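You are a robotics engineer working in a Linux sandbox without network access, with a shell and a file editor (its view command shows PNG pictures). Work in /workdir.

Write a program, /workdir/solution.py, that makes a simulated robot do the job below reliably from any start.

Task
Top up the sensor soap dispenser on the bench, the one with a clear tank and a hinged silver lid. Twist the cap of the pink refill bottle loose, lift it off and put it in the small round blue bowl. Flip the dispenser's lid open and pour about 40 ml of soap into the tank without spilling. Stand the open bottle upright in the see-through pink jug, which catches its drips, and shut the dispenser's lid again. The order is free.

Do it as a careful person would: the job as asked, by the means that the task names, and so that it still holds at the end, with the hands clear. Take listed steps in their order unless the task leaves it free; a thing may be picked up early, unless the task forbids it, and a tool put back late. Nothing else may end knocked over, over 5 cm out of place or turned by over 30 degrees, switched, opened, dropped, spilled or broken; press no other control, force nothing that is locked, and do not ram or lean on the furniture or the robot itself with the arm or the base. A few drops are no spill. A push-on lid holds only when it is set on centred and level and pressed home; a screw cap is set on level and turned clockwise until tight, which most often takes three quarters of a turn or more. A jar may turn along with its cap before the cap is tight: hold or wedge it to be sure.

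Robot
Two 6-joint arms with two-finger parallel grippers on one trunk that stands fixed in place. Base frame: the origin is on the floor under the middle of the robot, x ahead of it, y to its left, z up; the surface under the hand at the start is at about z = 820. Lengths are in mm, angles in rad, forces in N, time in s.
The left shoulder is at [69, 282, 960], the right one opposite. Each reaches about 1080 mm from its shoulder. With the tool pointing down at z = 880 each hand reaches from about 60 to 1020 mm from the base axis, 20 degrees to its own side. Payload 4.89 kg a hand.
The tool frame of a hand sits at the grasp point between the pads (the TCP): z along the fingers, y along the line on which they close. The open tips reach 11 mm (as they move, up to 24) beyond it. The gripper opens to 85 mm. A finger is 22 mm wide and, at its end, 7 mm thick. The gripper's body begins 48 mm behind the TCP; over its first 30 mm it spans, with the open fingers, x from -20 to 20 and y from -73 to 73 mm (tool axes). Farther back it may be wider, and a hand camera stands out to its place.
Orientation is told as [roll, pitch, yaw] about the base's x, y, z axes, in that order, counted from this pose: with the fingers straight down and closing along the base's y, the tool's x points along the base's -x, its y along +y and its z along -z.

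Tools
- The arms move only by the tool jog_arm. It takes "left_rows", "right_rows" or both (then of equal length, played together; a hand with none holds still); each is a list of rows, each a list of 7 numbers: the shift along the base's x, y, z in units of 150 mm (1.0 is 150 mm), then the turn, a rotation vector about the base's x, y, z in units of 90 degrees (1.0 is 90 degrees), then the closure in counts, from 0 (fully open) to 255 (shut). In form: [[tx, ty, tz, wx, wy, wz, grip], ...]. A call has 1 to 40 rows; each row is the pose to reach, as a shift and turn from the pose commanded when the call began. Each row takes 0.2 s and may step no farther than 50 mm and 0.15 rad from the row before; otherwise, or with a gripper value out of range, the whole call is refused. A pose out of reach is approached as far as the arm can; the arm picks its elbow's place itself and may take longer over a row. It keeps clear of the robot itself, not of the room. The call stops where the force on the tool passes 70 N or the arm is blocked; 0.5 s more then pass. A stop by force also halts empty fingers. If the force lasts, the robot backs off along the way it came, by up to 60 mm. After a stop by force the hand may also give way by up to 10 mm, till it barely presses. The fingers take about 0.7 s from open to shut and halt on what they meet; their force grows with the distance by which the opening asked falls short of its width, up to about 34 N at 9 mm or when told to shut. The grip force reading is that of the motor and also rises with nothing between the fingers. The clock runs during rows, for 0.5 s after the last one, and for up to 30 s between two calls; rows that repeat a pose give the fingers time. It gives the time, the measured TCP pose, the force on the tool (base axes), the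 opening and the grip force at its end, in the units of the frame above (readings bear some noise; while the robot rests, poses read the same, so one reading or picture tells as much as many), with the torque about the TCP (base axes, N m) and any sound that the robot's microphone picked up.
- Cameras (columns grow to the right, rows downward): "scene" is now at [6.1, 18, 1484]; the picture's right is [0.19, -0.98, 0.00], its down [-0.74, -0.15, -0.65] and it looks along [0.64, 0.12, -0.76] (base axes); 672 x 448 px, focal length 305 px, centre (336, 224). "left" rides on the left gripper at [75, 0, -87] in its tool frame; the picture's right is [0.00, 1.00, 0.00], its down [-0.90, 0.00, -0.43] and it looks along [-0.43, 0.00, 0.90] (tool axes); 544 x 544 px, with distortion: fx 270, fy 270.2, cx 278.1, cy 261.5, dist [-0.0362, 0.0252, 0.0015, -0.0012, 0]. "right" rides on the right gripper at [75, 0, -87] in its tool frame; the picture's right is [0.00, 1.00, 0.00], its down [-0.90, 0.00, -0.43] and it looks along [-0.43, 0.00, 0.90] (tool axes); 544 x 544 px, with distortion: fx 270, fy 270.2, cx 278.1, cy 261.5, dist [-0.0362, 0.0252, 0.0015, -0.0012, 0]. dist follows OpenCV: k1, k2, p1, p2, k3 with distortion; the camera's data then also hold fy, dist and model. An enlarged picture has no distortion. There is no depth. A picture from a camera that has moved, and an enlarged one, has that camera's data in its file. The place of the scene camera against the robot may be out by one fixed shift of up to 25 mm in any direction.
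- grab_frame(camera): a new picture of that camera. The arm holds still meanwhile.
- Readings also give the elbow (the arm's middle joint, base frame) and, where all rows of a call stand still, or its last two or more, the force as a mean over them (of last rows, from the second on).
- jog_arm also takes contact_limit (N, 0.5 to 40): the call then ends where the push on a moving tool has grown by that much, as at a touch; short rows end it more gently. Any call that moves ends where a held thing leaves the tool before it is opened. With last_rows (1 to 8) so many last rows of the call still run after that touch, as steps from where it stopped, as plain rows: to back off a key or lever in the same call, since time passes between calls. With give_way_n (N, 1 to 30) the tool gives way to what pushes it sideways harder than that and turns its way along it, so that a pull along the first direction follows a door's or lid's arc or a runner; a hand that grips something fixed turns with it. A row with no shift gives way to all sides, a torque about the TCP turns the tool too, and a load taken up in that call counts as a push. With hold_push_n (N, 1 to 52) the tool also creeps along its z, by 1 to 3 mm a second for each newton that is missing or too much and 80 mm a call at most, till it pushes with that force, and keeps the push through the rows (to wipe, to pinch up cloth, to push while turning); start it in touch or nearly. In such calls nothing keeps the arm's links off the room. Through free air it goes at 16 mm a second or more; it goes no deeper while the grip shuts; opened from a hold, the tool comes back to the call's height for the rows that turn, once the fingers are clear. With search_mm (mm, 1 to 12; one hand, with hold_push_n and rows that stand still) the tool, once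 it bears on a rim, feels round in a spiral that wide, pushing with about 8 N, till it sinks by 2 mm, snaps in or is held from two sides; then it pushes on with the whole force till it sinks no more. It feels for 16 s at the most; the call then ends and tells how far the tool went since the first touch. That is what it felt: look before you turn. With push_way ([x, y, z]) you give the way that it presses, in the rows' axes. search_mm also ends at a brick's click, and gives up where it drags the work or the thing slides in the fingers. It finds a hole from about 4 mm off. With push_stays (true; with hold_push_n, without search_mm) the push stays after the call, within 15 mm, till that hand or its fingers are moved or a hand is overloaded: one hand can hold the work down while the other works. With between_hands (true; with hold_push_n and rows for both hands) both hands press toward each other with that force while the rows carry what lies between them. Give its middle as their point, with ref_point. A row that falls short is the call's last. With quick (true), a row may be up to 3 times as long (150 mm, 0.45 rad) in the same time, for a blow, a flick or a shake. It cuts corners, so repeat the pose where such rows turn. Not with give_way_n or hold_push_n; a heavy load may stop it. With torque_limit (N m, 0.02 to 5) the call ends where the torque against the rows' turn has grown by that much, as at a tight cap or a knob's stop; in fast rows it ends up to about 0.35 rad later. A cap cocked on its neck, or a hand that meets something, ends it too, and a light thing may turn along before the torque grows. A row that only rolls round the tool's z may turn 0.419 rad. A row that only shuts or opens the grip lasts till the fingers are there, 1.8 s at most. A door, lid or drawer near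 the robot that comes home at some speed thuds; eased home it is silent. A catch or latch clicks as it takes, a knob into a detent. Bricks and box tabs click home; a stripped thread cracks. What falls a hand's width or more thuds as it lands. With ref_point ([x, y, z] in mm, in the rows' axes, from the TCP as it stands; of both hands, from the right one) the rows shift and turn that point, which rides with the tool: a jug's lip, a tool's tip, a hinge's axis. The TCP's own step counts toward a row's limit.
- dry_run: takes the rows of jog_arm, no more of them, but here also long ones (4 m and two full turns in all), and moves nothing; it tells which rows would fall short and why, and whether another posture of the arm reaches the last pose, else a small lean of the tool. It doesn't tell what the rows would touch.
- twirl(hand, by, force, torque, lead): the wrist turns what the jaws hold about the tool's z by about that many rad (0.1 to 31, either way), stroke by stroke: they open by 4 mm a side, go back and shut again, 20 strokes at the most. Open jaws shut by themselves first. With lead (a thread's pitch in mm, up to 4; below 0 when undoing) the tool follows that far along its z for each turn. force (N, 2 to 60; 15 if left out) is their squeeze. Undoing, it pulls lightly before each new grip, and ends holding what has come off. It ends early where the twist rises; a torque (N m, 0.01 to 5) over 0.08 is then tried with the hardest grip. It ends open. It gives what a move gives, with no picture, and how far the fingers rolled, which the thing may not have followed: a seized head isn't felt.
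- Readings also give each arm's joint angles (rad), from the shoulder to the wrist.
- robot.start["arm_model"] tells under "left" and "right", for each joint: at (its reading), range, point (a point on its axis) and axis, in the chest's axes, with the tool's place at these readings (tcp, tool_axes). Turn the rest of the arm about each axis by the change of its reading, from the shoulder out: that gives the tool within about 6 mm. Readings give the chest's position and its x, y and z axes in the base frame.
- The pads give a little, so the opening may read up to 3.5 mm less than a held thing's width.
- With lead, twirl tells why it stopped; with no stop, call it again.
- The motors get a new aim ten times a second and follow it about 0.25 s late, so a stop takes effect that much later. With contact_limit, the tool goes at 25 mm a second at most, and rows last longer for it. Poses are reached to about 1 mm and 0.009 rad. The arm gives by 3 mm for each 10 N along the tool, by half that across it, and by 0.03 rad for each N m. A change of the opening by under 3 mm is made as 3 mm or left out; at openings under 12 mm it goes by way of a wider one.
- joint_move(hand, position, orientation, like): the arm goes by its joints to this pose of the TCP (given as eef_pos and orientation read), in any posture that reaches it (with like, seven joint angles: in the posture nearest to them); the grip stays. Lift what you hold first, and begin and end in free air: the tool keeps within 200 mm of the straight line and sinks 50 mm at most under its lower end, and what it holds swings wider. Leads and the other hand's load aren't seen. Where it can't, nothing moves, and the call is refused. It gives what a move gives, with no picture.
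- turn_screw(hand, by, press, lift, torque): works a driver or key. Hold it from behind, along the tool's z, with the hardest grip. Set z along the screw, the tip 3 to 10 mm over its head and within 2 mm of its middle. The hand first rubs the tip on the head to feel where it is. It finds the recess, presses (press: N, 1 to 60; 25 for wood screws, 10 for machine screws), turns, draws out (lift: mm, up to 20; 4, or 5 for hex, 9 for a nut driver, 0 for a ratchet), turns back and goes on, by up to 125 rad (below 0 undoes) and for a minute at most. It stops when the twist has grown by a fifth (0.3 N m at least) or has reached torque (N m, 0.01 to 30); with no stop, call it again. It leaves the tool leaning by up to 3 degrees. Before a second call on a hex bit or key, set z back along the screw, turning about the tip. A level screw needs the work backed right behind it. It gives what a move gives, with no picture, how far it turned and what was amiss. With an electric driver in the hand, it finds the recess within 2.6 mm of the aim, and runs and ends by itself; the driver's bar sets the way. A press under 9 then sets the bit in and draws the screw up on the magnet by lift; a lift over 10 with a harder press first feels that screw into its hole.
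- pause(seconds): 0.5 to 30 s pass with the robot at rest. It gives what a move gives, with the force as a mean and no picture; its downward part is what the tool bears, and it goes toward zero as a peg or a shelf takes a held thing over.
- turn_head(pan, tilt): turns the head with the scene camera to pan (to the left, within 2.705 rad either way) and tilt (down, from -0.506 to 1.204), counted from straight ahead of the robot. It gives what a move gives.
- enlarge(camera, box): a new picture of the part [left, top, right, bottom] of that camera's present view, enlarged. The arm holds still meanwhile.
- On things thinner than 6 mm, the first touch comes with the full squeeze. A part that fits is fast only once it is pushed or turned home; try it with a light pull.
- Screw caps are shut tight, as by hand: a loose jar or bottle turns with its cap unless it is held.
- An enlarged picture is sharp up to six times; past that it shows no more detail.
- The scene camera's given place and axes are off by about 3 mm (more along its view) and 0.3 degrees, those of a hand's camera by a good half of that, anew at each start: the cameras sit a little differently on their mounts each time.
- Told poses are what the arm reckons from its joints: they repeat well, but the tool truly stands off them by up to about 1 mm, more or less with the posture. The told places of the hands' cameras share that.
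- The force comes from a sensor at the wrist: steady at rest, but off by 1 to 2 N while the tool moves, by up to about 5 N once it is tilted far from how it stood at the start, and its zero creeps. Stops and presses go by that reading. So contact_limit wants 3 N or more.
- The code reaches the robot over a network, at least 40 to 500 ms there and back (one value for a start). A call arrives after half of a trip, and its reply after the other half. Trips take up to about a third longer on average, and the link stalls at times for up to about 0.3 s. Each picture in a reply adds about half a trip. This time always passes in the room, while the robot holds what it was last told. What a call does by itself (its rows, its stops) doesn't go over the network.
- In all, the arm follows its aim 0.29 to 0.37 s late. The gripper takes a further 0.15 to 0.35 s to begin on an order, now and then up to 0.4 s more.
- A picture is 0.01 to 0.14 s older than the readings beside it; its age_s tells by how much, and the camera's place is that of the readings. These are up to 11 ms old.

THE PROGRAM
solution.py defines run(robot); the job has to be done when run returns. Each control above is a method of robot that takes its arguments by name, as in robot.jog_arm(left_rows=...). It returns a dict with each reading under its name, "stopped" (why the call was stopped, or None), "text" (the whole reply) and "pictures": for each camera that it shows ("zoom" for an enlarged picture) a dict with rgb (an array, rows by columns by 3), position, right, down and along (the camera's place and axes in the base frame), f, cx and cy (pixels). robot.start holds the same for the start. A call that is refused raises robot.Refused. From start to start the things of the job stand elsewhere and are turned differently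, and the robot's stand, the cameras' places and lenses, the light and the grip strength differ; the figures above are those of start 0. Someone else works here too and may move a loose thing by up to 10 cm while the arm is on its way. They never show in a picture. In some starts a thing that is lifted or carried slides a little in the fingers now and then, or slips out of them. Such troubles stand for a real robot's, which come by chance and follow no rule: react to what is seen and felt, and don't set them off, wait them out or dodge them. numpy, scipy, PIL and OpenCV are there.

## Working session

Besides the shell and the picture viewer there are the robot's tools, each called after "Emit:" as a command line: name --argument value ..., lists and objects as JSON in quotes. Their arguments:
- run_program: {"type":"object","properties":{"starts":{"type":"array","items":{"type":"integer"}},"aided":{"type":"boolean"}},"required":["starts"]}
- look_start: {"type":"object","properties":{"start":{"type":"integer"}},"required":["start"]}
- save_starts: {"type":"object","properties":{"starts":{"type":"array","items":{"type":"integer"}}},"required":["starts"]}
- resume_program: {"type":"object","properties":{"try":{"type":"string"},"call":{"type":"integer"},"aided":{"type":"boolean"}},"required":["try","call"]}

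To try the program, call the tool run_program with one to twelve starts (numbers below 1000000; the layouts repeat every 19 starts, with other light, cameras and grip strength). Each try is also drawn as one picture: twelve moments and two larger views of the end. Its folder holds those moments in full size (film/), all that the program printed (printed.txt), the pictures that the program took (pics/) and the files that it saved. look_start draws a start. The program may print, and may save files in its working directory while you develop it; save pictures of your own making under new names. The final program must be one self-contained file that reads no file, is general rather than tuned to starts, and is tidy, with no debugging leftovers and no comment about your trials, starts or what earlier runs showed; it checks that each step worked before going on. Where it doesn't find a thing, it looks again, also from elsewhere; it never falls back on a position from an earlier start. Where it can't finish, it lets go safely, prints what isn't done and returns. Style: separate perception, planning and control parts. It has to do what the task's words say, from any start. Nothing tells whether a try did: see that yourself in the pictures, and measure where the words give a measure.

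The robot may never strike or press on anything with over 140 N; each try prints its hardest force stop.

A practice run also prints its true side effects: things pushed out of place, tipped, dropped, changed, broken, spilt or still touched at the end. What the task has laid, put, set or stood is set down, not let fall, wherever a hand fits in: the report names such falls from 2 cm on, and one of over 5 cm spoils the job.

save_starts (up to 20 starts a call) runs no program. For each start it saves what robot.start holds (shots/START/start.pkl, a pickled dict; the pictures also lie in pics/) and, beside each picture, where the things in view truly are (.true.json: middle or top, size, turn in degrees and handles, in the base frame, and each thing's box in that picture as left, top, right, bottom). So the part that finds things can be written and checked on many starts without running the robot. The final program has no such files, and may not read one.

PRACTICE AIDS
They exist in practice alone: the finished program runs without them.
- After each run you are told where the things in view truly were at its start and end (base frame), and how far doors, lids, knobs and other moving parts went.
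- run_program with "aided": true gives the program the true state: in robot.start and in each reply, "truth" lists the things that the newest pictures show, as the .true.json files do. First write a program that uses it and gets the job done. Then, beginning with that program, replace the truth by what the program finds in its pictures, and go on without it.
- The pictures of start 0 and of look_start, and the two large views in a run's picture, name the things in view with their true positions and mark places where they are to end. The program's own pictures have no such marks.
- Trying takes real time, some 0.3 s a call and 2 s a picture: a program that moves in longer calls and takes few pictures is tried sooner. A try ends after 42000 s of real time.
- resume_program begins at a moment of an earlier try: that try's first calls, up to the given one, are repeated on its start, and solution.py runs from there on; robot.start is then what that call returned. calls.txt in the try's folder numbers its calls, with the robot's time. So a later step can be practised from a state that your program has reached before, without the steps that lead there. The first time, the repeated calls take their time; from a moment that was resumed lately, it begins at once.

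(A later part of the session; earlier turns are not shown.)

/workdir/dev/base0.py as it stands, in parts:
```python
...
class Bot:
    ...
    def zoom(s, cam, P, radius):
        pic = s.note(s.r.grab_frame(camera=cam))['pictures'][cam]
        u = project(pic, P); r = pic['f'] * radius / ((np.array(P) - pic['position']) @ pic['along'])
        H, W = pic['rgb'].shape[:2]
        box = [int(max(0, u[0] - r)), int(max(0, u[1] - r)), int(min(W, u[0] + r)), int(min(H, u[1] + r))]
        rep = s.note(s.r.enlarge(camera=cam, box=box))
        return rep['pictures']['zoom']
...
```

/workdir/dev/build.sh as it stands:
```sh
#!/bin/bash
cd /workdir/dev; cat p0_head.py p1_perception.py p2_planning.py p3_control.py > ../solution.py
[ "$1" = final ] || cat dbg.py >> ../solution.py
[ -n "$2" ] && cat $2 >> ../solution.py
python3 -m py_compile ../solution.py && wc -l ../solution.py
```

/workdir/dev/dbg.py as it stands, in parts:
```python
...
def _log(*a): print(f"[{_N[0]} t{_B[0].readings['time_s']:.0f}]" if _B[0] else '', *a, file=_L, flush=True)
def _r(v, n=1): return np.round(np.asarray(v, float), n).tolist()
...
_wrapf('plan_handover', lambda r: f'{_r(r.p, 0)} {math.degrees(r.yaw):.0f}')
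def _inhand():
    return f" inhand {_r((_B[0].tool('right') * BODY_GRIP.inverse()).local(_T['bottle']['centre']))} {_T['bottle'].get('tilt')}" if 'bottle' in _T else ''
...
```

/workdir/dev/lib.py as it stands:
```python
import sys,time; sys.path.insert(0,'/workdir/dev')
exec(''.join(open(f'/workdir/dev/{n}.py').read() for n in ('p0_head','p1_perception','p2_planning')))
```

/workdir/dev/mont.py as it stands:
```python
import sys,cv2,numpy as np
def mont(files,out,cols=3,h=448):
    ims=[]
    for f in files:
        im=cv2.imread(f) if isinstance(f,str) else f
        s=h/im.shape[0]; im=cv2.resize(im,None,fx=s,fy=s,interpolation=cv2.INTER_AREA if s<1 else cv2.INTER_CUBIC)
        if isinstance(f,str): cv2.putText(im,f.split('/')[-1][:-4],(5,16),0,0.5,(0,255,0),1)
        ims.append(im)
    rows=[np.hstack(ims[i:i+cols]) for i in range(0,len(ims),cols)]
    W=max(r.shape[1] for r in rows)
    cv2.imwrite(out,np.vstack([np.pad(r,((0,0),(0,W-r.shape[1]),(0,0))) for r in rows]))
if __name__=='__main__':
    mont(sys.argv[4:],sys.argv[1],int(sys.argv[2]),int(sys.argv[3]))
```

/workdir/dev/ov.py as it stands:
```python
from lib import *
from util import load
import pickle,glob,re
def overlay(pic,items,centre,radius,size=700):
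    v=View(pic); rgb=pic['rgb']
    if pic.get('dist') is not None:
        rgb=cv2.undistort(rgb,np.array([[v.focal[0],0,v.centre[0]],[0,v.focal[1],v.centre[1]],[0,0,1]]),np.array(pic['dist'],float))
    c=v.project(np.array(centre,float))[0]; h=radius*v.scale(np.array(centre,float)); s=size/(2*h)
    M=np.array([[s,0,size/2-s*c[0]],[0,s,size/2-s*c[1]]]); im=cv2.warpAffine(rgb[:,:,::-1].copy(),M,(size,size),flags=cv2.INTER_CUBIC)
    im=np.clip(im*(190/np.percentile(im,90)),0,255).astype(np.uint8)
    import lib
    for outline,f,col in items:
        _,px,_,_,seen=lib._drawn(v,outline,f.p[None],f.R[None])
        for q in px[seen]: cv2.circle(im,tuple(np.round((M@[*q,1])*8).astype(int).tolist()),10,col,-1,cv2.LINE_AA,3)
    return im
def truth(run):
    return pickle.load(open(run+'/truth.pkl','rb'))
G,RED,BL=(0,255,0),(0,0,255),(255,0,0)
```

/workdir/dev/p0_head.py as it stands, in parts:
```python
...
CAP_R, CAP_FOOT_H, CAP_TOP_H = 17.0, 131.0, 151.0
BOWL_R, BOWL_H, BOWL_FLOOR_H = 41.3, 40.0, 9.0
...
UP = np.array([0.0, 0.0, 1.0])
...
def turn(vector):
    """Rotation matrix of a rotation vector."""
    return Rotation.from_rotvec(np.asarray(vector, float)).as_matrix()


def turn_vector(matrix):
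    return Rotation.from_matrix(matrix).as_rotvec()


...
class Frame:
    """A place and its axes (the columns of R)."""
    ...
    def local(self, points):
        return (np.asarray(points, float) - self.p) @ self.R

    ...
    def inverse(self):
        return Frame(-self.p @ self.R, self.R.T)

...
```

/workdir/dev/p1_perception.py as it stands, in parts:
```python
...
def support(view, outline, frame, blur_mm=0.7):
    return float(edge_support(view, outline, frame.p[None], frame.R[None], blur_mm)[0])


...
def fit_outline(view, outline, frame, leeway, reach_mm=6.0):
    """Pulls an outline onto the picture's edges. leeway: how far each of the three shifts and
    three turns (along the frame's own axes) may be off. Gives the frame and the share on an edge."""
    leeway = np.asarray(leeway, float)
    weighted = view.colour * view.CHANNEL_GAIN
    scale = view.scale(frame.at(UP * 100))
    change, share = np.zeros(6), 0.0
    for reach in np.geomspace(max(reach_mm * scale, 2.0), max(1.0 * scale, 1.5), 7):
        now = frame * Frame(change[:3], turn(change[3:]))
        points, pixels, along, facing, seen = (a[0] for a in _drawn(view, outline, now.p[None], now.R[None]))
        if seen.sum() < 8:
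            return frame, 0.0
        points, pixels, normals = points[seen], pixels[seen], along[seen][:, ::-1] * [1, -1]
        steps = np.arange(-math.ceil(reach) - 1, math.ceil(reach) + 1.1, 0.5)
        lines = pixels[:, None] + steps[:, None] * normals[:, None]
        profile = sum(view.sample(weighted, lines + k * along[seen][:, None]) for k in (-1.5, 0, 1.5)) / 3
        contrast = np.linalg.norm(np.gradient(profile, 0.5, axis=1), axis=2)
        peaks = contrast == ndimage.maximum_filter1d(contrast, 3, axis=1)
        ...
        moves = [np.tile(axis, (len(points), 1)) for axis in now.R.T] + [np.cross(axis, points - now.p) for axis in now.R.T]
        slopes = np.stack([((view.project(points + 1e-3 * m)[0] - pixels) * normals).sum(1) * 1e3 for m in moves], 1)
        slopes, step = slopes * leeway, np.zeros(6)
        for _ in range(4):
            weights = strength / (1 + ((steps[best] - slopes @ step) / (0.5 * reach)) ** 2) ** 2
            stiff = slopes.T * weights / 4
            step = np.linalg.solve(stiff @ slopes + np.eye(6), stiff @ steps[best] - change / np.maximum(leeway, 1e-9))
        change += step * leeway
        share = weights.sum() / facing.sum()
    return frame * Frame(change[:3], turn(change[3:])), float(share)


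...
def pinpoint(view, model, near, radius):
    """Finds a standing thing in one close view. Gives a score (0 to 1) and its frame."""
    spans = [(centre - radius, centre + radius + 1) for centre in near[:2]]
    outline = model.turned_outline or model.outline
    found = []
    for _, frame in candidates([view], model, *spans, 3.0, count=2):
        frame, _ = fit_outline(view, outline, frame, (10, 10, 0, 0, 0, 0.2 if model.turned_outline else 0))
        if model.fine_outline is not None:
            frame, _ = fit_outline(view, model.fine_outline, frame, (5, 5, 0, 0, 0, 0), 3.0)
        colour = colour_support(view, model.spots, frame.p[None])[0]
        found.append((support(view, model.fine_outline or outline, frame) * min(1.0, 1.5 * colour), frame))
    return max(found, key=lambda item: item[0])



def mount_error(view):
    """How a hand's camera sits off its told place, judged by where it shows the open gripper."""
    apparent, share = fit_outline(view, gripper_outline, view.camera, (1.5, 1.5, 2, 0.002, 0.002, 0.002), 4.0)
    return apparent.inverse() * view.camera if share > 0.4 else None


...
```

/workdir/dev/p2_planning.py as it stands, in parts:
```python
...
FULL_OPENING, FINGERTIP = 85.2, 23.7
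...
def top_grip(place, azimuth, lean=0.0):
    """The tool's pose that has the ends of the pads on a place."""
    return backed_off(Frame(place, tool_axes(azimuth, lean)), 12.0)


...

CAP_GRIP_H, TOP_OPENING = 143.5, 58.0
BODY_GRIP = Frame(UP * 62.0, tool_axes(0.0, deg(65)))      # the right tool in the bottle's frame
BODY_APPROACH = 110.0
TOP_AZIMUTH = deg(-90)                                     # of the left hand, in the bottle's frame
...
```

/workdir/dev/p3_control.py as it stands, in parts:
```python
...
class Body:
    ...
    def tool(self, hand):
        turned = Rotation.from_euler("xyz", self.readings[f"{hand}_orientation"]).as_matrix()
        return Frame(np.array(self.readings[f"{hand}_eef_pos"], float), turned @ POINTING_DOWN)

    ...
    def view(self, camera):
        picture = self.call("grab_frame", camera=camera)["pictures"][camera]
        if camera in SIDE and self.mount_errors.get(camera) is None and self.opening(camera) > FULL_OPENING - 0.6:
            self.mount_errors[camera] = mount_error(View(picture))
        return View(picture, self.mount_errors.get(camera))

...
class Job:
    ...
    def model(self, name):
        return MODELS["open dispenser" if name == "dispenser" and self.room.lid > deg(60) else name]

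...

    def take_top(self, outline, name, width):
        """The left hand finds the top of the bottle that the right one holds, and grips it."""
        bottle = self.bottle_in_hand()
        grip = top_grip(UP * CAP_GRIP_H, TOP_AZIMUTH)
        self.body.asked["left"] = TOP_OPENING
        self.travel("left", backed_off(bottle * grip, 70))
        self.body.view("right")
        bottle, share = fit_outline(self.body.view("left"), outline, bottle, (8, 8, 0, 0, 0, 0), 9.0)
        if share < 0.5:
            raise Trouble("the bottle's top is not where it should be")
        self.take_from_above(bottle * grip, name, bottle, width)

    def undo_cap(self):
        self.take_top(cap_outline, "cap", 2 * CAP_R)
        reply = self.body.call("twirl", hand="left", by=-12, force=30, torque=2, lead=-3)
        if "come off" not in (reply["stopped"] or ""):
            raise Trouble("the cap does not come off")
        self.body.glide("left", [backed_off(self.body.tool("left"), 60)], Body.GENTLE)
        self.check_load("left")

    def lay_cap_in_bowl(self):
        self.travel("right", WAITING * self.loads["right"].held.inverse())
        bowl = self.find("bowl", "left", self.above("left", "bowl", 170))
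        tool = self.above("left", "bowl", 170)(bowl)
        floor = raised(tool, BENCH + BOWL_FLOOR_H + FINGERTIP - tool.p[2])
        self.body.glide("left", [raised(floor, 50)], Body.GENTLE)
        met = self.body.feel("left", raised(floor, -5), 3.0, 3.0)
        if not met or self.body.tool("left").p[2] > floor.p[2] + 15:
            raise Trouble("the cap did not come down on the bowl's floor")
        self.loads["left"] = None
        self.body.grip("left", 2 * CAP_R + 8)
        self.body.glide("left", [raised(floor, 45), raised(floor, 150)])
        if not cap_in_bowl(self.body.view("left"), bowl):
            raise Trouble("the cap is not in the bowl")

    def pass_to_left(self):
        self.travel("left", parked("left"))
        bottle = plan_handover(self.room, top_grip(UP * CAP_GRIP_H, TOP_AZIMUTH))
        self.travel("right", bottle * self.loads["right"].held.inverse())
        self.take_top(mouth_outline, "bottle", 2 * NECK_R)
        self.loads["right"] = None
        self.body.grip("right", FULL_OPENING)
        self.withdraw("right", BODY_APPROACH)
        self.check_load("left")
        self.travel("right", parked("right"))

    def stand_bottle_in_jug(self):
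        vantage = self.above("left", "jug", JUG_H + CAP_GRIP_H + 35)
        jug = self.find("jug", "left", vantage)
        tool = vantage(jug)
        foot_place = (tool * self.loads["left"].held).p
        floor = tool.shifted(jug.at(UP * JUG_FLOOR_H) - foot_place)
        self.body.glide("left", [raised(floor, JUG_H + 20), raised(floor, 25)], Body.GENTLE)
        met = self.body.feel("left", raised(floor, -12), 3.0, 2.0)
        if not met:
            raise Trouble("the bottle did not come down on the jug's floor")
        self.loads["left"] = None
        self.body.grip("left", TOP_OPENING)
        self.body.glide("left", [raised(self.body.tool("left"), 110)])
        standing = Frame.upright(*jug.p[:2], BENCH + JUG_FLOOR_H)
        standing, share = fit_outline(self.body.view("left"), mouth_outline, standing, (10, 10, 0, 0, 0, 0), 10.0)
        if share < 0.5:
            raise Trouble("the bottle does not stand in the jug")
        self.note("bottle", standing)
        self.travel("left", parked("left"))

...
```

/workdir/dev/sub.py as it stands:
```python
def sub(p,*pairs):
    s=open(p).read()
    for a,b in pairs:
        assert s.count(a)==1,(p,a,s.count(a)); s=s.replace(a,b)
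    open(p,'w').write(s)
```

```bash
cd /workdir/dev; python3 - <<'E'
from sub import sub
sub('p1_perception.py',("Gives the frame and the share on an edge.","Gives the frame and its support."),
("    change, share = np.zeros(6), 0.0\n","    change = np.zeros(6)\n"),
("points, pixels, along, facing, seen = (a[0]","points, pixels, along, _, seen = (a[0]"),
("""        share = weights.sum() / facing.sum()
    return frame * Frame(change[:3], turn(change[3:])), float(share)""","""    frame = frame * Frame(change[:3], turn(change[3:]))
    return frame, support(view, outline, frame)"""),
("""        frame, _ = fit_outline(view, outline, frame, (10,""","""        frame, score = fit_outline(view, outline, frame, (10,"""),
("""            frame, _ = fit_outline(view, model.fine_outline""","""            frame, score = fit_outline(view, model.fine_outline"""),
("(support(view, model.fine_outline or outline, frame) * min","(score * min"),
("apparent, share =","apparent, score ="),("if share > 0.4","if score > 0.6"))
sub('p2_planning.py',("CAP_GRIP_H, TOP_OPENING = 143.5, 58.0","""CAP_GRIP_H, TOP_OPENING = 143.5, 58.0
TWIST_GRIP_H = 148.5                                       # keeps the fingertips off the bowl's narrow floor"""))
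sub('p3_control.py',("def take_top(self, outline, name, width):","def take_top(self, outline, height, name, width):"),
("        grip = top_grip(UP * CAP_GRIP_H, TOP_AZIMUTH)\n","        grip = top_grip(UP * height, TOP_AZIMUTH)\n"),
('take_top(cap_outline, "cap"','take_top(cap_outline, TWIST_GRIP_H, "cap"'),('take_top(mouth_outline, "bottle"','take_top(mouth_outline, CAP_GRIP_H, "bottle"'),
("""        bottle, share = fit_outline(self.body.view("left"), outline, bottle, (8, 8, 0, 0, 0, 0), 9.0)
        if share < 0.5:""","""        bottle, score = fit_outline(self.body.view("left"), outline, bottle, (8, 8, 0, 0, 0, 0), 9.0)
        if score < 0.5:"""),
("""        standing, share = fit""","""        standing, score = fit"""),("        if share < 0.5:","        if score < 0.5:"),
("BENCH + BOWL_FLOOR_H + FINGERTIP - tool.p[2])","BENCH + BOWL_FLOOR_H + TWIST_GRIP_H + 12 - CAP_FOOT_H - tool.p[2])"),
("2 * CAP_R + 8)","2 * CAP_R + 4.5)"))
sub('dbg.py',("def _inhand():","""_fit = fit_outline
def fit_outline(view, outline, frame, *a):
    f, s = _fit(view, outline, frame, *a)
    if __import__('sys')._getframe(1).f_code.co_name != 'pinpoint': _log('fit', outline.__name__, f'{s:.2f}', _r(frame.local(f.p)), _r(np.degrees(turn_vector(frame.R.T @ f.R))), _inhand())
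    return f, s
def _inhand():"""))
E
cat > show.sh <<'E'
#!/bin/bash
# compact view of the logs of the newest run call; $1: extra pattern to drop
cd /workdir; n=$(ls runs | tail -1 | cut -d_ -f1); [ -n "$2" ] && n=$2
for d in runs/${n}_*; do echo "## $d"; grep -Ev "survey|mount|gripper_outline|grip (right|left) [1-9]|met False|== |STOP jog_arm stopped in row .*force on the tool changed|STOP twirl it has come off${1:+|$1}" $d/log.txt | cut -c1-140 | awk '/soap_level/{printf "%s/%s ", $6,$4; next} {print}'; done
E
chmod +x show.sh; ./build.sh dev
```

```text
1232 ../solution.py
```

Emit:
run_program --starts '[2,5,7,8]' --aided true

```text
start 2: the program ran to its end; ended at 363 s after 178 calls; force stops 0; side effects: none; picture: runs/016_start2/film.png
truly, at the start (base frame, mm): soap refill bottle middle [557.0, -51.0, 894.0], turned 24.0 degrees; soap bowl middle [530.0, 48.0, 840.0], turned 15.0 degrees; sensor soap dispenser lid middle [504.0, -148.0, 975.0], turned to -0.0 degrees (shut 0.0, open 100.0); sensor soap dispenser middle [503.0, -179.0, 895.0], turned -1.0 degrees; pink mug top [462.0, 310.0, 824.0], turned 82.0 degrees; sensor soap dispenser switch middle [502.0, -226.0, 973.0], turned to -0.0 degrees (shut 0.0, open 24.0); soap refill bottle cap middle [557.0, -51.0, 961.0], turned 24.0 degrees; water mug middle [464.0, 328.0, 877.0], turned 82.0 degrees; tumbler middle [720.0, -280.0, 868.0], turned -90.0 degrees; electric toothbrush button middle [755.0, 0.0, 920.0], slid to -0.0 (shut 0.0, open 2.0); battery tester test button middle [695.0, 86.0, 839.0], slid to -0.0 (shut 0.0, open 2.0); bath thermometer button middle [681.0, -380.0, 834.0], slid to -0.0 (shut 0.0, open 2.0); battery tester middle [695.0, 143.0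, 829.0], turned -90.0 degrees; measuring jug middle [734.0, -149.0, 883.0], turned -150.0 degrees; electric toothbrush middle [770.0, 0.0, 931.0], turned -90.0 degrees; battery tester minus spring middle [695.0, 205.0, 829.0], slid to -0.0 (shut 0.0, open 3.0)
truly, at the end (base frame, mm): soap refill bottle middle [458.0, 311.0, 898.0], turned 103.0 degrees; soap bowl middle [530.0, 48.0, 840.0], turned 15.0 degrees; sensor soap dispenser lid middle [503.0, -147.0, 975.0], turned to -0.0 degrees (shut 0.0, open 100.0); sensor soap dispenser middle [502.0, -178.0, 895.0], turned -2.0 degrees; sensor soap dispenser switch middle [501.0, -225.0, 973.0], turned to -0.0 degrees (shut 0.0, open 24.0); water mug middle [464.0, 328.0, 877.0], turned 82.0 degrees
truly, parts that move: sensor soap dispenser lid turns from 0 (shut) to 100 (open) degrees: -0 at the start, -0 to 96.7 on the way, -0 at the end; sensor soap dispenser switch turns from 0 (shut) to 24 (open) degrees: -0 at the start, -0 to -0 on the way, -0 at the end; electric toothbrush button slides from 0 (shut) to 2 (open) mm: -0 at the start, -0 to -0 on the way, -0 at the end; battery tester test button slides from 0 (shut) to 2 (open) mm: -0 at the start, -0 to -0 on the way, -0 at the end; bath thermometer button slides from 0 (shut) to 2 (open) mm: -0 at the start, -0 to -0 on the way, -0 at the end; battery tester minus spring slides from 0 (shut) to 3 (open) mm: -0 at the start, -0 to -0 on the way, -0 at the end; make-up drawer slides from 0 (shut) to 495 (open) mm: 0 at the start, 0 to 0 on the way, 0 at the end; dental drawer slides from 0 (shut) to 495 (open) mm: 0 at the start, 0 to 0 on the way, 0 at the end
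Done: 39 ml poured.

start 5: the program ran to its end; ended at 142 s after 52 calls; force stops 0; side effects: soap refill is still touched; soap refill/cap is still touched; picture: runs/016_start5/film.png
truly, at the start (base frame, mm): soap refill bottle middle [462.0, 30.0, 894.0], turned -22.0 degrees; soap bowl middle [537.0, 184.0, 840.0], turned 64.0 degrees; sensor soap dispenser lid middle [458.0, -114.0, 975.0], turned to -0.0 degrees (shut 0.0, open 100.0); sensor soap dispenser middle [432.0, -129.0, 895.0], turned -60.0 degrees; pink mug top [484.0, 338.0, 824.0], turned 89.0 degrees; sensor soap dispenser switch middle [391.0, -153.0, 973.0], turned to -0.0 degrees (shut 0.0, open 24.0); soap refill bottle cap middle [462.0, 30.0, 961.0], turned -22.0 degrees; measuring jug middle [684.0, -99.0, 883.0], turned -150.0 degrees; tumbler middle [670.0, -230.0, 868.0], turned -90.0 degrees
truly, at the end (base frame, mm): soap refill bottle middle [517.0, -402.0, 1171.0], turned -45.0 degrees; soap bowl middle [537.0, 184.0, 840.0], turned 64.0 degrees; sensor soap dispenser lid middle [503.0, -88.0, 1013.0], turned to 95.9 degrees (shut 0.0, open 100.0); sensor soap dispenser middle [434.0, -128.0, 895.0], turned -60.0 degrees; pink mug top [484.0, 338.0, 824.0], turned 89.0 degrees; soap refill bottle cap middle [538.0, 185.0, 839.0], turned -178.0 degrees; battery tester middle [645.0, 193.0, 829.0], turned -90.0 degrees; battery tester test button middle [645.0, 136.0, 839.0], slid to -0.0 (shut 0.0, open 2.0); battery tester minus spring middle [645.0, 255.0, 829.0], slid to -0.0 (shut 0.0, open 3.0); water mug middle [484.0, 356.0, 877.0], turned 89.0 degrees; rechargeable battery middle [730.0, 170.0, 845.0], turned -90.0 degrees; rechargeable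 battery middle [730.0, 205.0, 845.0], turned -90.0 degrees; rechargeable battery middle [730.0, 240.0, 845.0], turned -90.0 degrees; electric toothbrush button middle [705.0, 50.0, 920.0], slid to -0.0 (shut 0.0, open 2.0); wax tablet middle [720.0, 320.0, 829.0], turned -90.0 degrees; electric toothbrush middle [720.0, 50.0, 931.0], turned -90.0 degrees
truly, parts that move: sensor soap dispenser lid turns from 0 (shut) to 100 (open) degrees: -0 at the start, -0 to 96.8 on the way, 95.9 at the end; sensor soap dispenser switch turns from 0 (shut) to 24 (open) degrees: -0 at the start, -0 to -0 on the way, -0 at the end; electric toothbrush button slides from 0 (shut) to 2 (open) mm: -0 at the start, -0 to -0 on the way, -0 at the end; bath thermometer button slides from 0 (shut) to 2 (open) mm: -0 at the start, -0 to -0 on the way, -0 at the end; battery tester test button slides from 0 (shut) to 2 (open) mm: -0 at the start, -0 to -0 on the way, -0 at the end; make-up drawer slides from 0 (shut) to 495 (open) mm: 0 at the start, 0 to 0 on the way, 0 at the end; battery tester minus spring slides from 0 (shut) to 3 (open) mm: -0 at the start, -0 to -0 on the way, -0 at the end
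Not done: the cap did not come down on the bowl's floor

start 7: the program ran to its end; ended at 393 s after 181 calls; force stops 0; side effects: none; picture: runs/016_start7/film.png
truly, at the start (base frame, mm): soap refill bottle middle [512.0, -187.0, 894.0], turned 138.0 degrees; soap bowl middle [378.0, -91.0, 840.0], turned 64.0 degrees; sensor soap dispenser lid middle [405.0, -356.0, 975.0], turned to -0.0 degrees (shut 0.0, open 100.0); sensor soap dispenser middle [397.0, -326.0, 895.0], turned -165.0 degrees; pink mug top [424.0, 447.0, 824.0], turned 149.0 degrees; sensor soap dispenser switch middle [385.0, -280.0, 973.0], turned to -0.0 degrees (shut 0.0, open 24.0); soap refill bottle cap middle [512.0, -187.0, 961.0], turned 138.0 degrees; sponge middle [510.0, -580.0, 838.0]
truly, at the end (base frame, mm): soap refill bottle middle [421.0, 448.0, 898.0], turned -151.0 degrees; soap bowl middle [378.0, -91.0, 840.0], turned 64.0 degrees; sensor soap dispenser lid middle [405.0, -357.0, 975.0], turned to -0.0 degrees (shut 0.0, open 100.0); sensor soap dispenser middle [397.0, -327.0, 895.0], turned -166.0 degrees; pink mug top [424.0, 447.0, 824.0], turned 149.0 degrees; sensor soap dispenser switch middle [385.0, -281.0, 973.0], turned to -0.0 degrees (shut 0.0, open 24.0); water mug middle [408.0, 456.0, 877.0], turned 149.0 degrees
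truly, parts that move: sensor soap dispenser lid turns from 0 (shut) to 100 (open) degrees: -0 at the start, -0 to 96.4 on the way, -0 at the end; sensor soap dispenser switch turns from 0 (shut) to 24 (open) degrees: -0 at the start, -0 to -0 on the way, -0 at the end; bath thermometer button slides from 0 (shut) to 2 (open) mm: -0 at the start, -0 to -0 on the way, -0 at the end; make-up drawer slides from 0 (shut) to 495 (open) mm: 0 at the start, 0 to 0 on the way, 0 at the end; electric toothbrush button slides from 0 (shut) to 2 (open) mm: -0 at the start, -0 to -0 on the way, -0 at the end; battery tester test button slides from 0 (shut) to 2 (open) mm: -0 at the start, -0 to -0 on the way, -0 at the end; battery tester minus spring slides from 0 (shut) to 3 (open) mm: -0 at the start, -0 to -0 on the way, -0 at the end; wax warmer dial turns from 0 (shut) to 160 (open) degrees: 0 at the start, 0 to 0 on the way, 0 at the end
Done: 40 ml poured.

start 8: the program ran to its end; ended at 369 s after 181 calls; force stops 0; side effects: none; picture: runs/016_start8/film.png
truly, at the start (base frame, mm): soap refill bottle middle [667.0, 121.0, 894.0], turned 116.0 degrees; soap bowl middle [504.0, 27.0, 840.0], turned 95.0 degrees; sensor soap dispenser lid middle [523.0, -354.0, 975.0], turned to -0.0 degrees (shut 0.0, open 100.0); sensor soap dispenser middle [539.0, -328.0, 895.0], turned 148.0 degrees; sensor soap dispenser switch middle [564.0, -288.0, 973.0], turned to -0.0 degrees (shut 0.0, open 24.0); soap refill bottle cap middle [667.0, 121.0, 961.0], turned 116.0 degrees
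truly, at the end (base frame, mm): soap refill bottle middle [499.0, 466.0, 898.0], turned 155.0 degrees; soap bowl middle [505.0, 28.0, 840.0], turned 95.0 degrees; sensor soap dispenser lid middle [521.0, -356.0, 975.0], turned to -0.0 degrees (shut 0.0, open 100.0); sensor soap dispenser middle [536.0, -329.0, 895.0], turned 150.0 degrees; pink mug top [502.0, 466.0, 824.0], turned 61.0 degrees; sensor soap dispenser switch middle [560.0, -288.0, 973.0], turned to -0.0 degrees (shut 0.0, open 24.0); water mug middle [511.0, 482.0, 877.0], turned 61.0 degrees
truly, parts that move: sensor soap dispenser lid turns from 0 (shut) to 100 (open) degrees: -0 at the start, -0 to 98.1 on the way, -0 at the end; sensor soap dispenser switch turns from 0 (shut) to 24 (open) degrees: -0 at the start, -0 to -0 on the way, -0 at the end; bath thermometer button slides from 0 (shut) to 2 (open) mm: -0 at the start, -0 to -0 on the way, -0 at the end; make-up drawer slides from 0 (shut) to 495 (open) mm: 0 at the start, 0 to 0 on the way, 0 at the end; battery tester test button slides from 0 (shut) to 2 (open) mm: -0 at the start, -0 to -0 on the way, -0 at the end; electric toothbrush button slides from 0 (shut) to 2 (open) mm: -0 at the start, -0 to -0 on the way, -0 at the end; battery tester minus spring slides from 0 (shut) to 3 (open) mm: -0 at the start, -0 to -0 on the way, -0 at the end; dental drawer slides from 0 (shut) to 495 (open) mm: 0 at the start, 0 to 0 on the way, 0 at the end
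Done: 38 ml poured.
```

```bash
/workdir/dev/show.sh
```

```text
## runs/016_start2
[8 t14] pinpoint dispenser score 0.63 [503.6, -146.5] err [-0.3, -0.5] yaw -0.5
[23 t51] soap_in_sight 0.35 true 96.7
[26 t62] pinpoint bottle score 0.95 [557.4, -52.7] err [0.4, -1.7]
[29 t68] grip left 0 -> 33.7 F [0.8, 0.4, 1.4]
[30 t70] plan_handover [460.0, 100.0, 885.0] 50
[36 t88] grip right 0 -> 54.7 F [-1.1, -0.2, -1.5]
[41 t94] fit cap_outline 0.91 [-1.2, -2.2, -0.0] [0.0, 0.0, 0.0]  inhand [-0.4, -0.5, 74.3] 0
[44 t100] grip left 0 -> 33.7 F [-0.1, 1.2, 1.6]
[50 t149] pinpoint bowl score 0.96 [530.2, 47.9] err [0.2, -0.1]
[52 t156] feel left met True at [530.5, 48.3, 857.2] short 3.7
[55 t160] cap_in_bowl True
[57 t166] pinpoint open dispenser score 0.49 [505.9, -148.7] err [2.5, -3.7] yaw 2.0
0.1/54.4 42.0/54.4 44.6/54.4 47.1/54.4 49.6/54.5 51.9/54.4 54.2/54.5 57.1/54.4 59.5/54.5 62.2/54.4 64.5/54.4 66.8/54.4 69.6/54.4 72.0/54.8 74.5/55.8 74.4/56.6 74.6/57.4 74.6/58.0 74.6/58.3 75.5/59.1 75.3/59.8 75.4/60.3 75.5/60.5 76.6/61.0 76.5/61.4 77.3/62.0 77.6/62.5 77.8/62.9 78.4/63.4 34.5/63.4 [150 t289] plan_handover [460.0, 100.0, 885.0] 50
[155 t302] fit mouth_outline 0.94 [-1.7, -2.6, -0.0] [0.0, 0.0, 0.0]  inhand [-0.1, -0.6, 73.6] 0
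[158 t309] grip left 0 -> 27.5 F [-0.2, 0.2, 0.8]
[163 t322] pinpoint jug score 0.64 [460.7, 310.6] err [-1.3, 0.6]
[165 t329] feel left met True at [461.0, 310.6, 980.2] short 12.7
[168 t333] fit mouth_outline 0.89 [-0.8, 0.4, 0.0] [0.0, 0.0, 0.0]  inhand [352.4, 638.7, -46.4] 0
[171 t341] pinpoint open dispenser score 0.70 [504.2, -144.3] err [0.8, 0.7] yaw 0.5
[174 t355] SOUND heard: thud
[174 t355] feel right met True at [503.9, -156.9, 1001.7] short 11.6
[177 t358] soap_in_sight 0.00 true -0.0
## runs/016_start5
[8 t12] pinpoint dispenser score 0.70 [459.6, -112.7] err [-0.7, 0.2] yaw 0.7
[23 t49] soap_in_sight 0.36 true 95.9
[26 t55] pinpoint bottle score 0.93 [462.3, 28.6] err [0.3, -1.4]
[29 t61] grip left 0 -> 33.1 F [0.7, -0.1, -0.5]
[30 t63] plan_handover [510.0, 50.0, 1020.0] 25
[36 t77] grip right 0 -> 54.4 F [-2.8, 3.0, 3.2]
[41 t82] fit cap_outline 0.90 [-0.6, -1.3, -0.0] [0.0, 0.0, 0.0]  inhand [0.5, -0.4, 74.4] 0
[44 t88] grip left 0 -> 33.1 F [-0.1, -0.5, 0.3]
[50 t135] pinpoint bowl score 0.93 [536.9, 184.6] err [-0.1, 0.6]
[52 t142] TROUBLE in lay_cap_in_bowl the cap did not come down on the bowl's floor
## runs/016_start7
[8 t16] pinpoint dispenser score 0.78 [404.5, -356.9] err [-0.7, 1.4] yaw 0.4
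[23 t55] soap_in_sight 0.47 true 96.4
[26 t67] pinpoint bottle score 0.93 [511.5, -188.2] err [-0.5, -1.2]
[29 t73] grip left 0 -> 33.4 F [0.1, 0.0, 0.7]
[30 t75] plan_handover [510.0, 50.0, 885.0] 25
[36 t91] grip right 0 -> 54.0 F [0.2, -1.1, 2.4]
[41 t96] fit cap_outline 0.88 [-1.5, -1.5, -0.0] [0.0, 0.0, 0.0]  inhand [0.5, -0.0, 73.4] 0
[44 t103] grip left 0 -> 33.4 F [-0.1, 0.0, 0.4]
[51 t155] pinpoint bowl score 0.96 [377.1, -91.3] err [-0.9, -0.3]
[53 t163] feel left met True at [377.2, -91.6, 860.3] short 6.8
[56 t167] cap_in_bowl True
[58 t173] pinpoint open dispenser score 0.56 [405.7, -364.5] err [0.1, -5.1] yaw -1.6
0.1/56.7 42.3/56.8 44.3/56.7 47.2/56.7 49.4/56.7 52.1/56.7 54.4/56.7 56.9/56.8 59.5/56.7 61.9/56.8 64.6/56.8 66.9/56.7 69.4/56.8 72.2/56.8 74.3/56.8 77.3/56.8 79.6/57.1 82.0/58.0 81.7/54.9 84.5/56.7 84.6/58.0 84.3/58.9 84.6/59.8 84.8/60.5 84.2/61.0 84.9/61.5 84.3/61.8 85.5/62.2 86.4/65.0 86.3/66.0 35.3/66.1 [154 t314] plan_handover [510.0, 50.0, 885.0] 25
[158 t326] fit mouth_outline 0.83 [-2.0, -0.2, 0.0] [0.0, 0.0, 0.0]  inhand [3.3, -0.5, 68.9] 2
[161 t333] grip left 0 -> 27.4 F [1.6, 0.8, 0.8]
[166 t350] pinpoint jug score 0.69 [421.2, 446.8] err [-2.8, -0.2]
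[168 t356] feel left met True at [421.3, 447.0, 987.7] short 20.2
[171 t360] fit mouth_outline 0.83 [1.2, 0.2, 0.0] [0.0, 0.0, 0.0]  inhand [331.2, 778.9, -79.9] 0
[174 t369] pinpoint open dispenser score 0.69 [405.4, -358.8] err [-0.3, 0.6] yaw -0.7
[177 t384] SOUND heard: thud
[177 t384] feel right met True at [402.2, -346.2, 1001.9] short 11.8
[180 t387] soap_in_sight 0.00 true -0.0
## runs/016_start8
[8 t12] pinpoint dispenser score 0.78 [522.1, -355.8] err [0.2, 0.1] yaw 1.0
[23 t50] MOVED disp [539.0, -328.0, 895.0] [536.0, -329.0, 895.0]
[23 t50] soap_in_sight 0.47 true 97.0
[26 t58] pinpoint bottle score 0.92 [667.3, 121.6] err [0.3, 0.6]
[29 t65] grip left 0 -> 33.5 F [-0.2, -1.1, 0.4]
[30 t66] plan_handover [460.0, 100.0, 885.0] 50
[36 t82] grip right 0 -> 55.2 F [0.0, -0.9, -0.5]
[41 t88] fit cap_outline 0.89 [1.2, -0.6, -0.0] [0.0, 0.0, 0.0]  inhand [-0.0, 0.1, 75.1] 0
[44 t94] grip left 0 -> 33.5 F [-0.9, -0.7, 1.7]
[50 t144] pinpoint bowl score 0.95 [503.5, 28.5] err [-0.5, 1.5]
[52 t151] feel left met True at [504.2, 28.3, 857.6] short 4.2
[55 t155] cap_in_bowl True
[57 t162] pinpoint open dispenser score 0.54 [519.0, -360.3] err [-0.9, -3.1] yaw -0.6
0.2/53.6 42.1/53.6 44.5/53.6 47.1/53.6 49.1/53.5 52.1/53.6 54.7/53.6 57.0/53.6 59.3/53.6 62.1/53.6 64.4/53.5 67.0/53.6 69.6/53.5 71.9/53.8 74.7/54.9 74.5/55.4 74.6/56.2 74.4/56.8 74.5/57.3 74.2/57.8 74.8/58.3 74.5/58.7 75.4/59.2 75.7/59.6 76.4/59.9 77.5/60.5 77.7/61.0 77.2/61.3 78.6/62.0 78.4/62.5 35.1/62.5 [154 t298] plan_handover [460.0, 100.0, 885.0] 50
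[158 t308] fit mouth_outline 0.94 [1.4, -0.3, 0.0] [0.0, 0.0, 0.0]  inhand [1.2, 0.1, 75.4] 1
[161 t315] grip left 0 -> 27.6 F [-0.5, -1.7, 0.6]
[166 t330] pinpoint jug score 0.63 [499.8, 466.7] err [-2.2, 0.7]
[168 t337] feel left met True at [500.4, 466.8, 979.0] short 11.5
[171 t341] fit mouth_outline 0.86 [1.0, -0.1, 0.0] [0.0, 0.0, 0.0]  inhand [369.2, 794.2, -8.5] 0
[174 t348] pinpoint open dispenser score 0.66 [519.4, -358.8] err [-0.5, -1.5] yaw 0.2
[177 t362] SOUND heard: thud
[177 t362] feel right met True at [526.0, -347.0, 1002.2] short 12.1
[180 t365] soap_in_sight 0.00 true -0.0
```

```bash
cd /workdir/dev; python3 - <<'E'
from ov import *
from mont import mont
T=truth('../runs/016_start7'); k=sorted(T)[10]; print([t for t in T[k][0] if 'soap' in t['name']][:3])
fs=sorted(glob.glob('../runs/016_start7/pics/*zoom.png')); print(len(fs))
ims=[cv2.imread(fs[i])[::-1,::-1] for i in (0,17,18,19,27,28,29,30)]
ims=[np.clip(im*1.3,0,255).astype(np.uint8) for im in ims]
mont(ims,'../v/a.png',4,450)
for run in ('016_start7','016_start5'):
    T=truth('../runs/'+run)
    for k in sorted(T):
        b=[t for t in T[k][0] if t['name']=='soap refill bottle']
        if b and T[k][1]['right'][2]<60 and T[k][1]['right'][2]>50:
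            p,R,_=T[k][1]['right']; B=Frame(p,R)*BODY_GRIP.inverse(); print(k,B.local(b[0]['centre']).round(0).tolist(),round(b[0]['tilt']-math.degrees(B.tilt)),end='; ')
    print()
E
```

```text
[{'name': 'soap refill bottle', 'centre': [519.0, -402.0, 1173.0], 'size': [56.0, 56.0, 148.0], 'yaw': 135.0, 'tilt': 4, 'foot_top_z': [1097.0, 1250.0]}, {'name': 'soap bowl', 'centre': [378.0, -91.0, 840.0], 'size': [84.0, 82.0, 41.0], 'yaw': 64.0, 'tilt': 0, 'foot_top_z': [820.0, 861.0]}, {'name': 'sensor soap dispenser lid', 'centre': [417.0, -405.0, 1013.0], 'handles': [[419.0, -410.0, 1059.0]], 'moves': 'turns', 'axis': [0.97, 0.25, 0.0], 'pivot': [416.0, -398.0, 972.0], 'now': 96.4, 'shut_open': [0.0, 100.0]}]
31
40 [1.0, -0.0, 73.0] 0; 41 [1.0, -0.0, 73.0] 0; 51 [-2.0, -1.0, 68.0] 4; 56 [-2.0, -1.0, 68.0] 4; 58 [-2.0, -0.0, 68.0] 4; 59 [-2.0, -0.0, 68.0] 4; 60 [-2.0, -0.0, 68.0] 4; 65 [-2.0, 1.0, 69.0] -4; 68 [-1.0, -0.0, 70.0] -4; 71 [-2.0, 0.0, 69.0] -4; 74 [-1.0, -0.0, 69.0] -4; 77 [-2.0, 0.0, 70.0] -4; 80 [-2.0, 1.0, 69.0] -4; 83 [-2.0, 0.0, 69.0] -5; 86 [-2.0, 0.0, 69.0] -4; 89 [-2.0, 0.0, 69.0] -5; 92 [-2.0, 1.0, 69.0] -5; 95 [-2.0, -0.0, 69.0] -5; 98 [-2.0, -0.0, 69.0] -4; 101 [-3.0, 0.0, 69.0] -4; 104 [-1.0, -0.0, 69.0] -4; 107 [1.0, 0.0, 69.0] -5; 110 [1.0, 0.0, 69.0] -6; 113 [1.0, -0.0, 69.0] -5; 116 [1.0, -0.0, 69.0] -6; 119 [1.0, -0.0, 69.0] -5; 122 [1.0, 0.0, 69.0] -6; 125 [2.0, -1.0, 69.0] -5; 128 [1.0, 0.0, 69.0] -6; 131 [1.0, -0.0, 69.0] -6; 134 [1.0, -0.0, 69.0] -5; 137 [1.0, 0.0, 68.0] -6; 140 [1.0, -0.0, 70.0] -5; 143 [1.0, 1.0, 69.0] -6; 146 [3.0, 0.0, 70.0] -1; 149 [3.0, 0.0, 69.0] -2; 151 [3.0, -0.0, 69.0] -2; 157 [3.0, -0.0, 69.0] 2; 158 [3.0, -0.0, 69.0] 2; 
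40 [1.0, -0.0, 74.0] 0; 41 [1.0, -0.0, 74.0] 0; 50 [-3.0, -0.0, 66.0] 5; 
```

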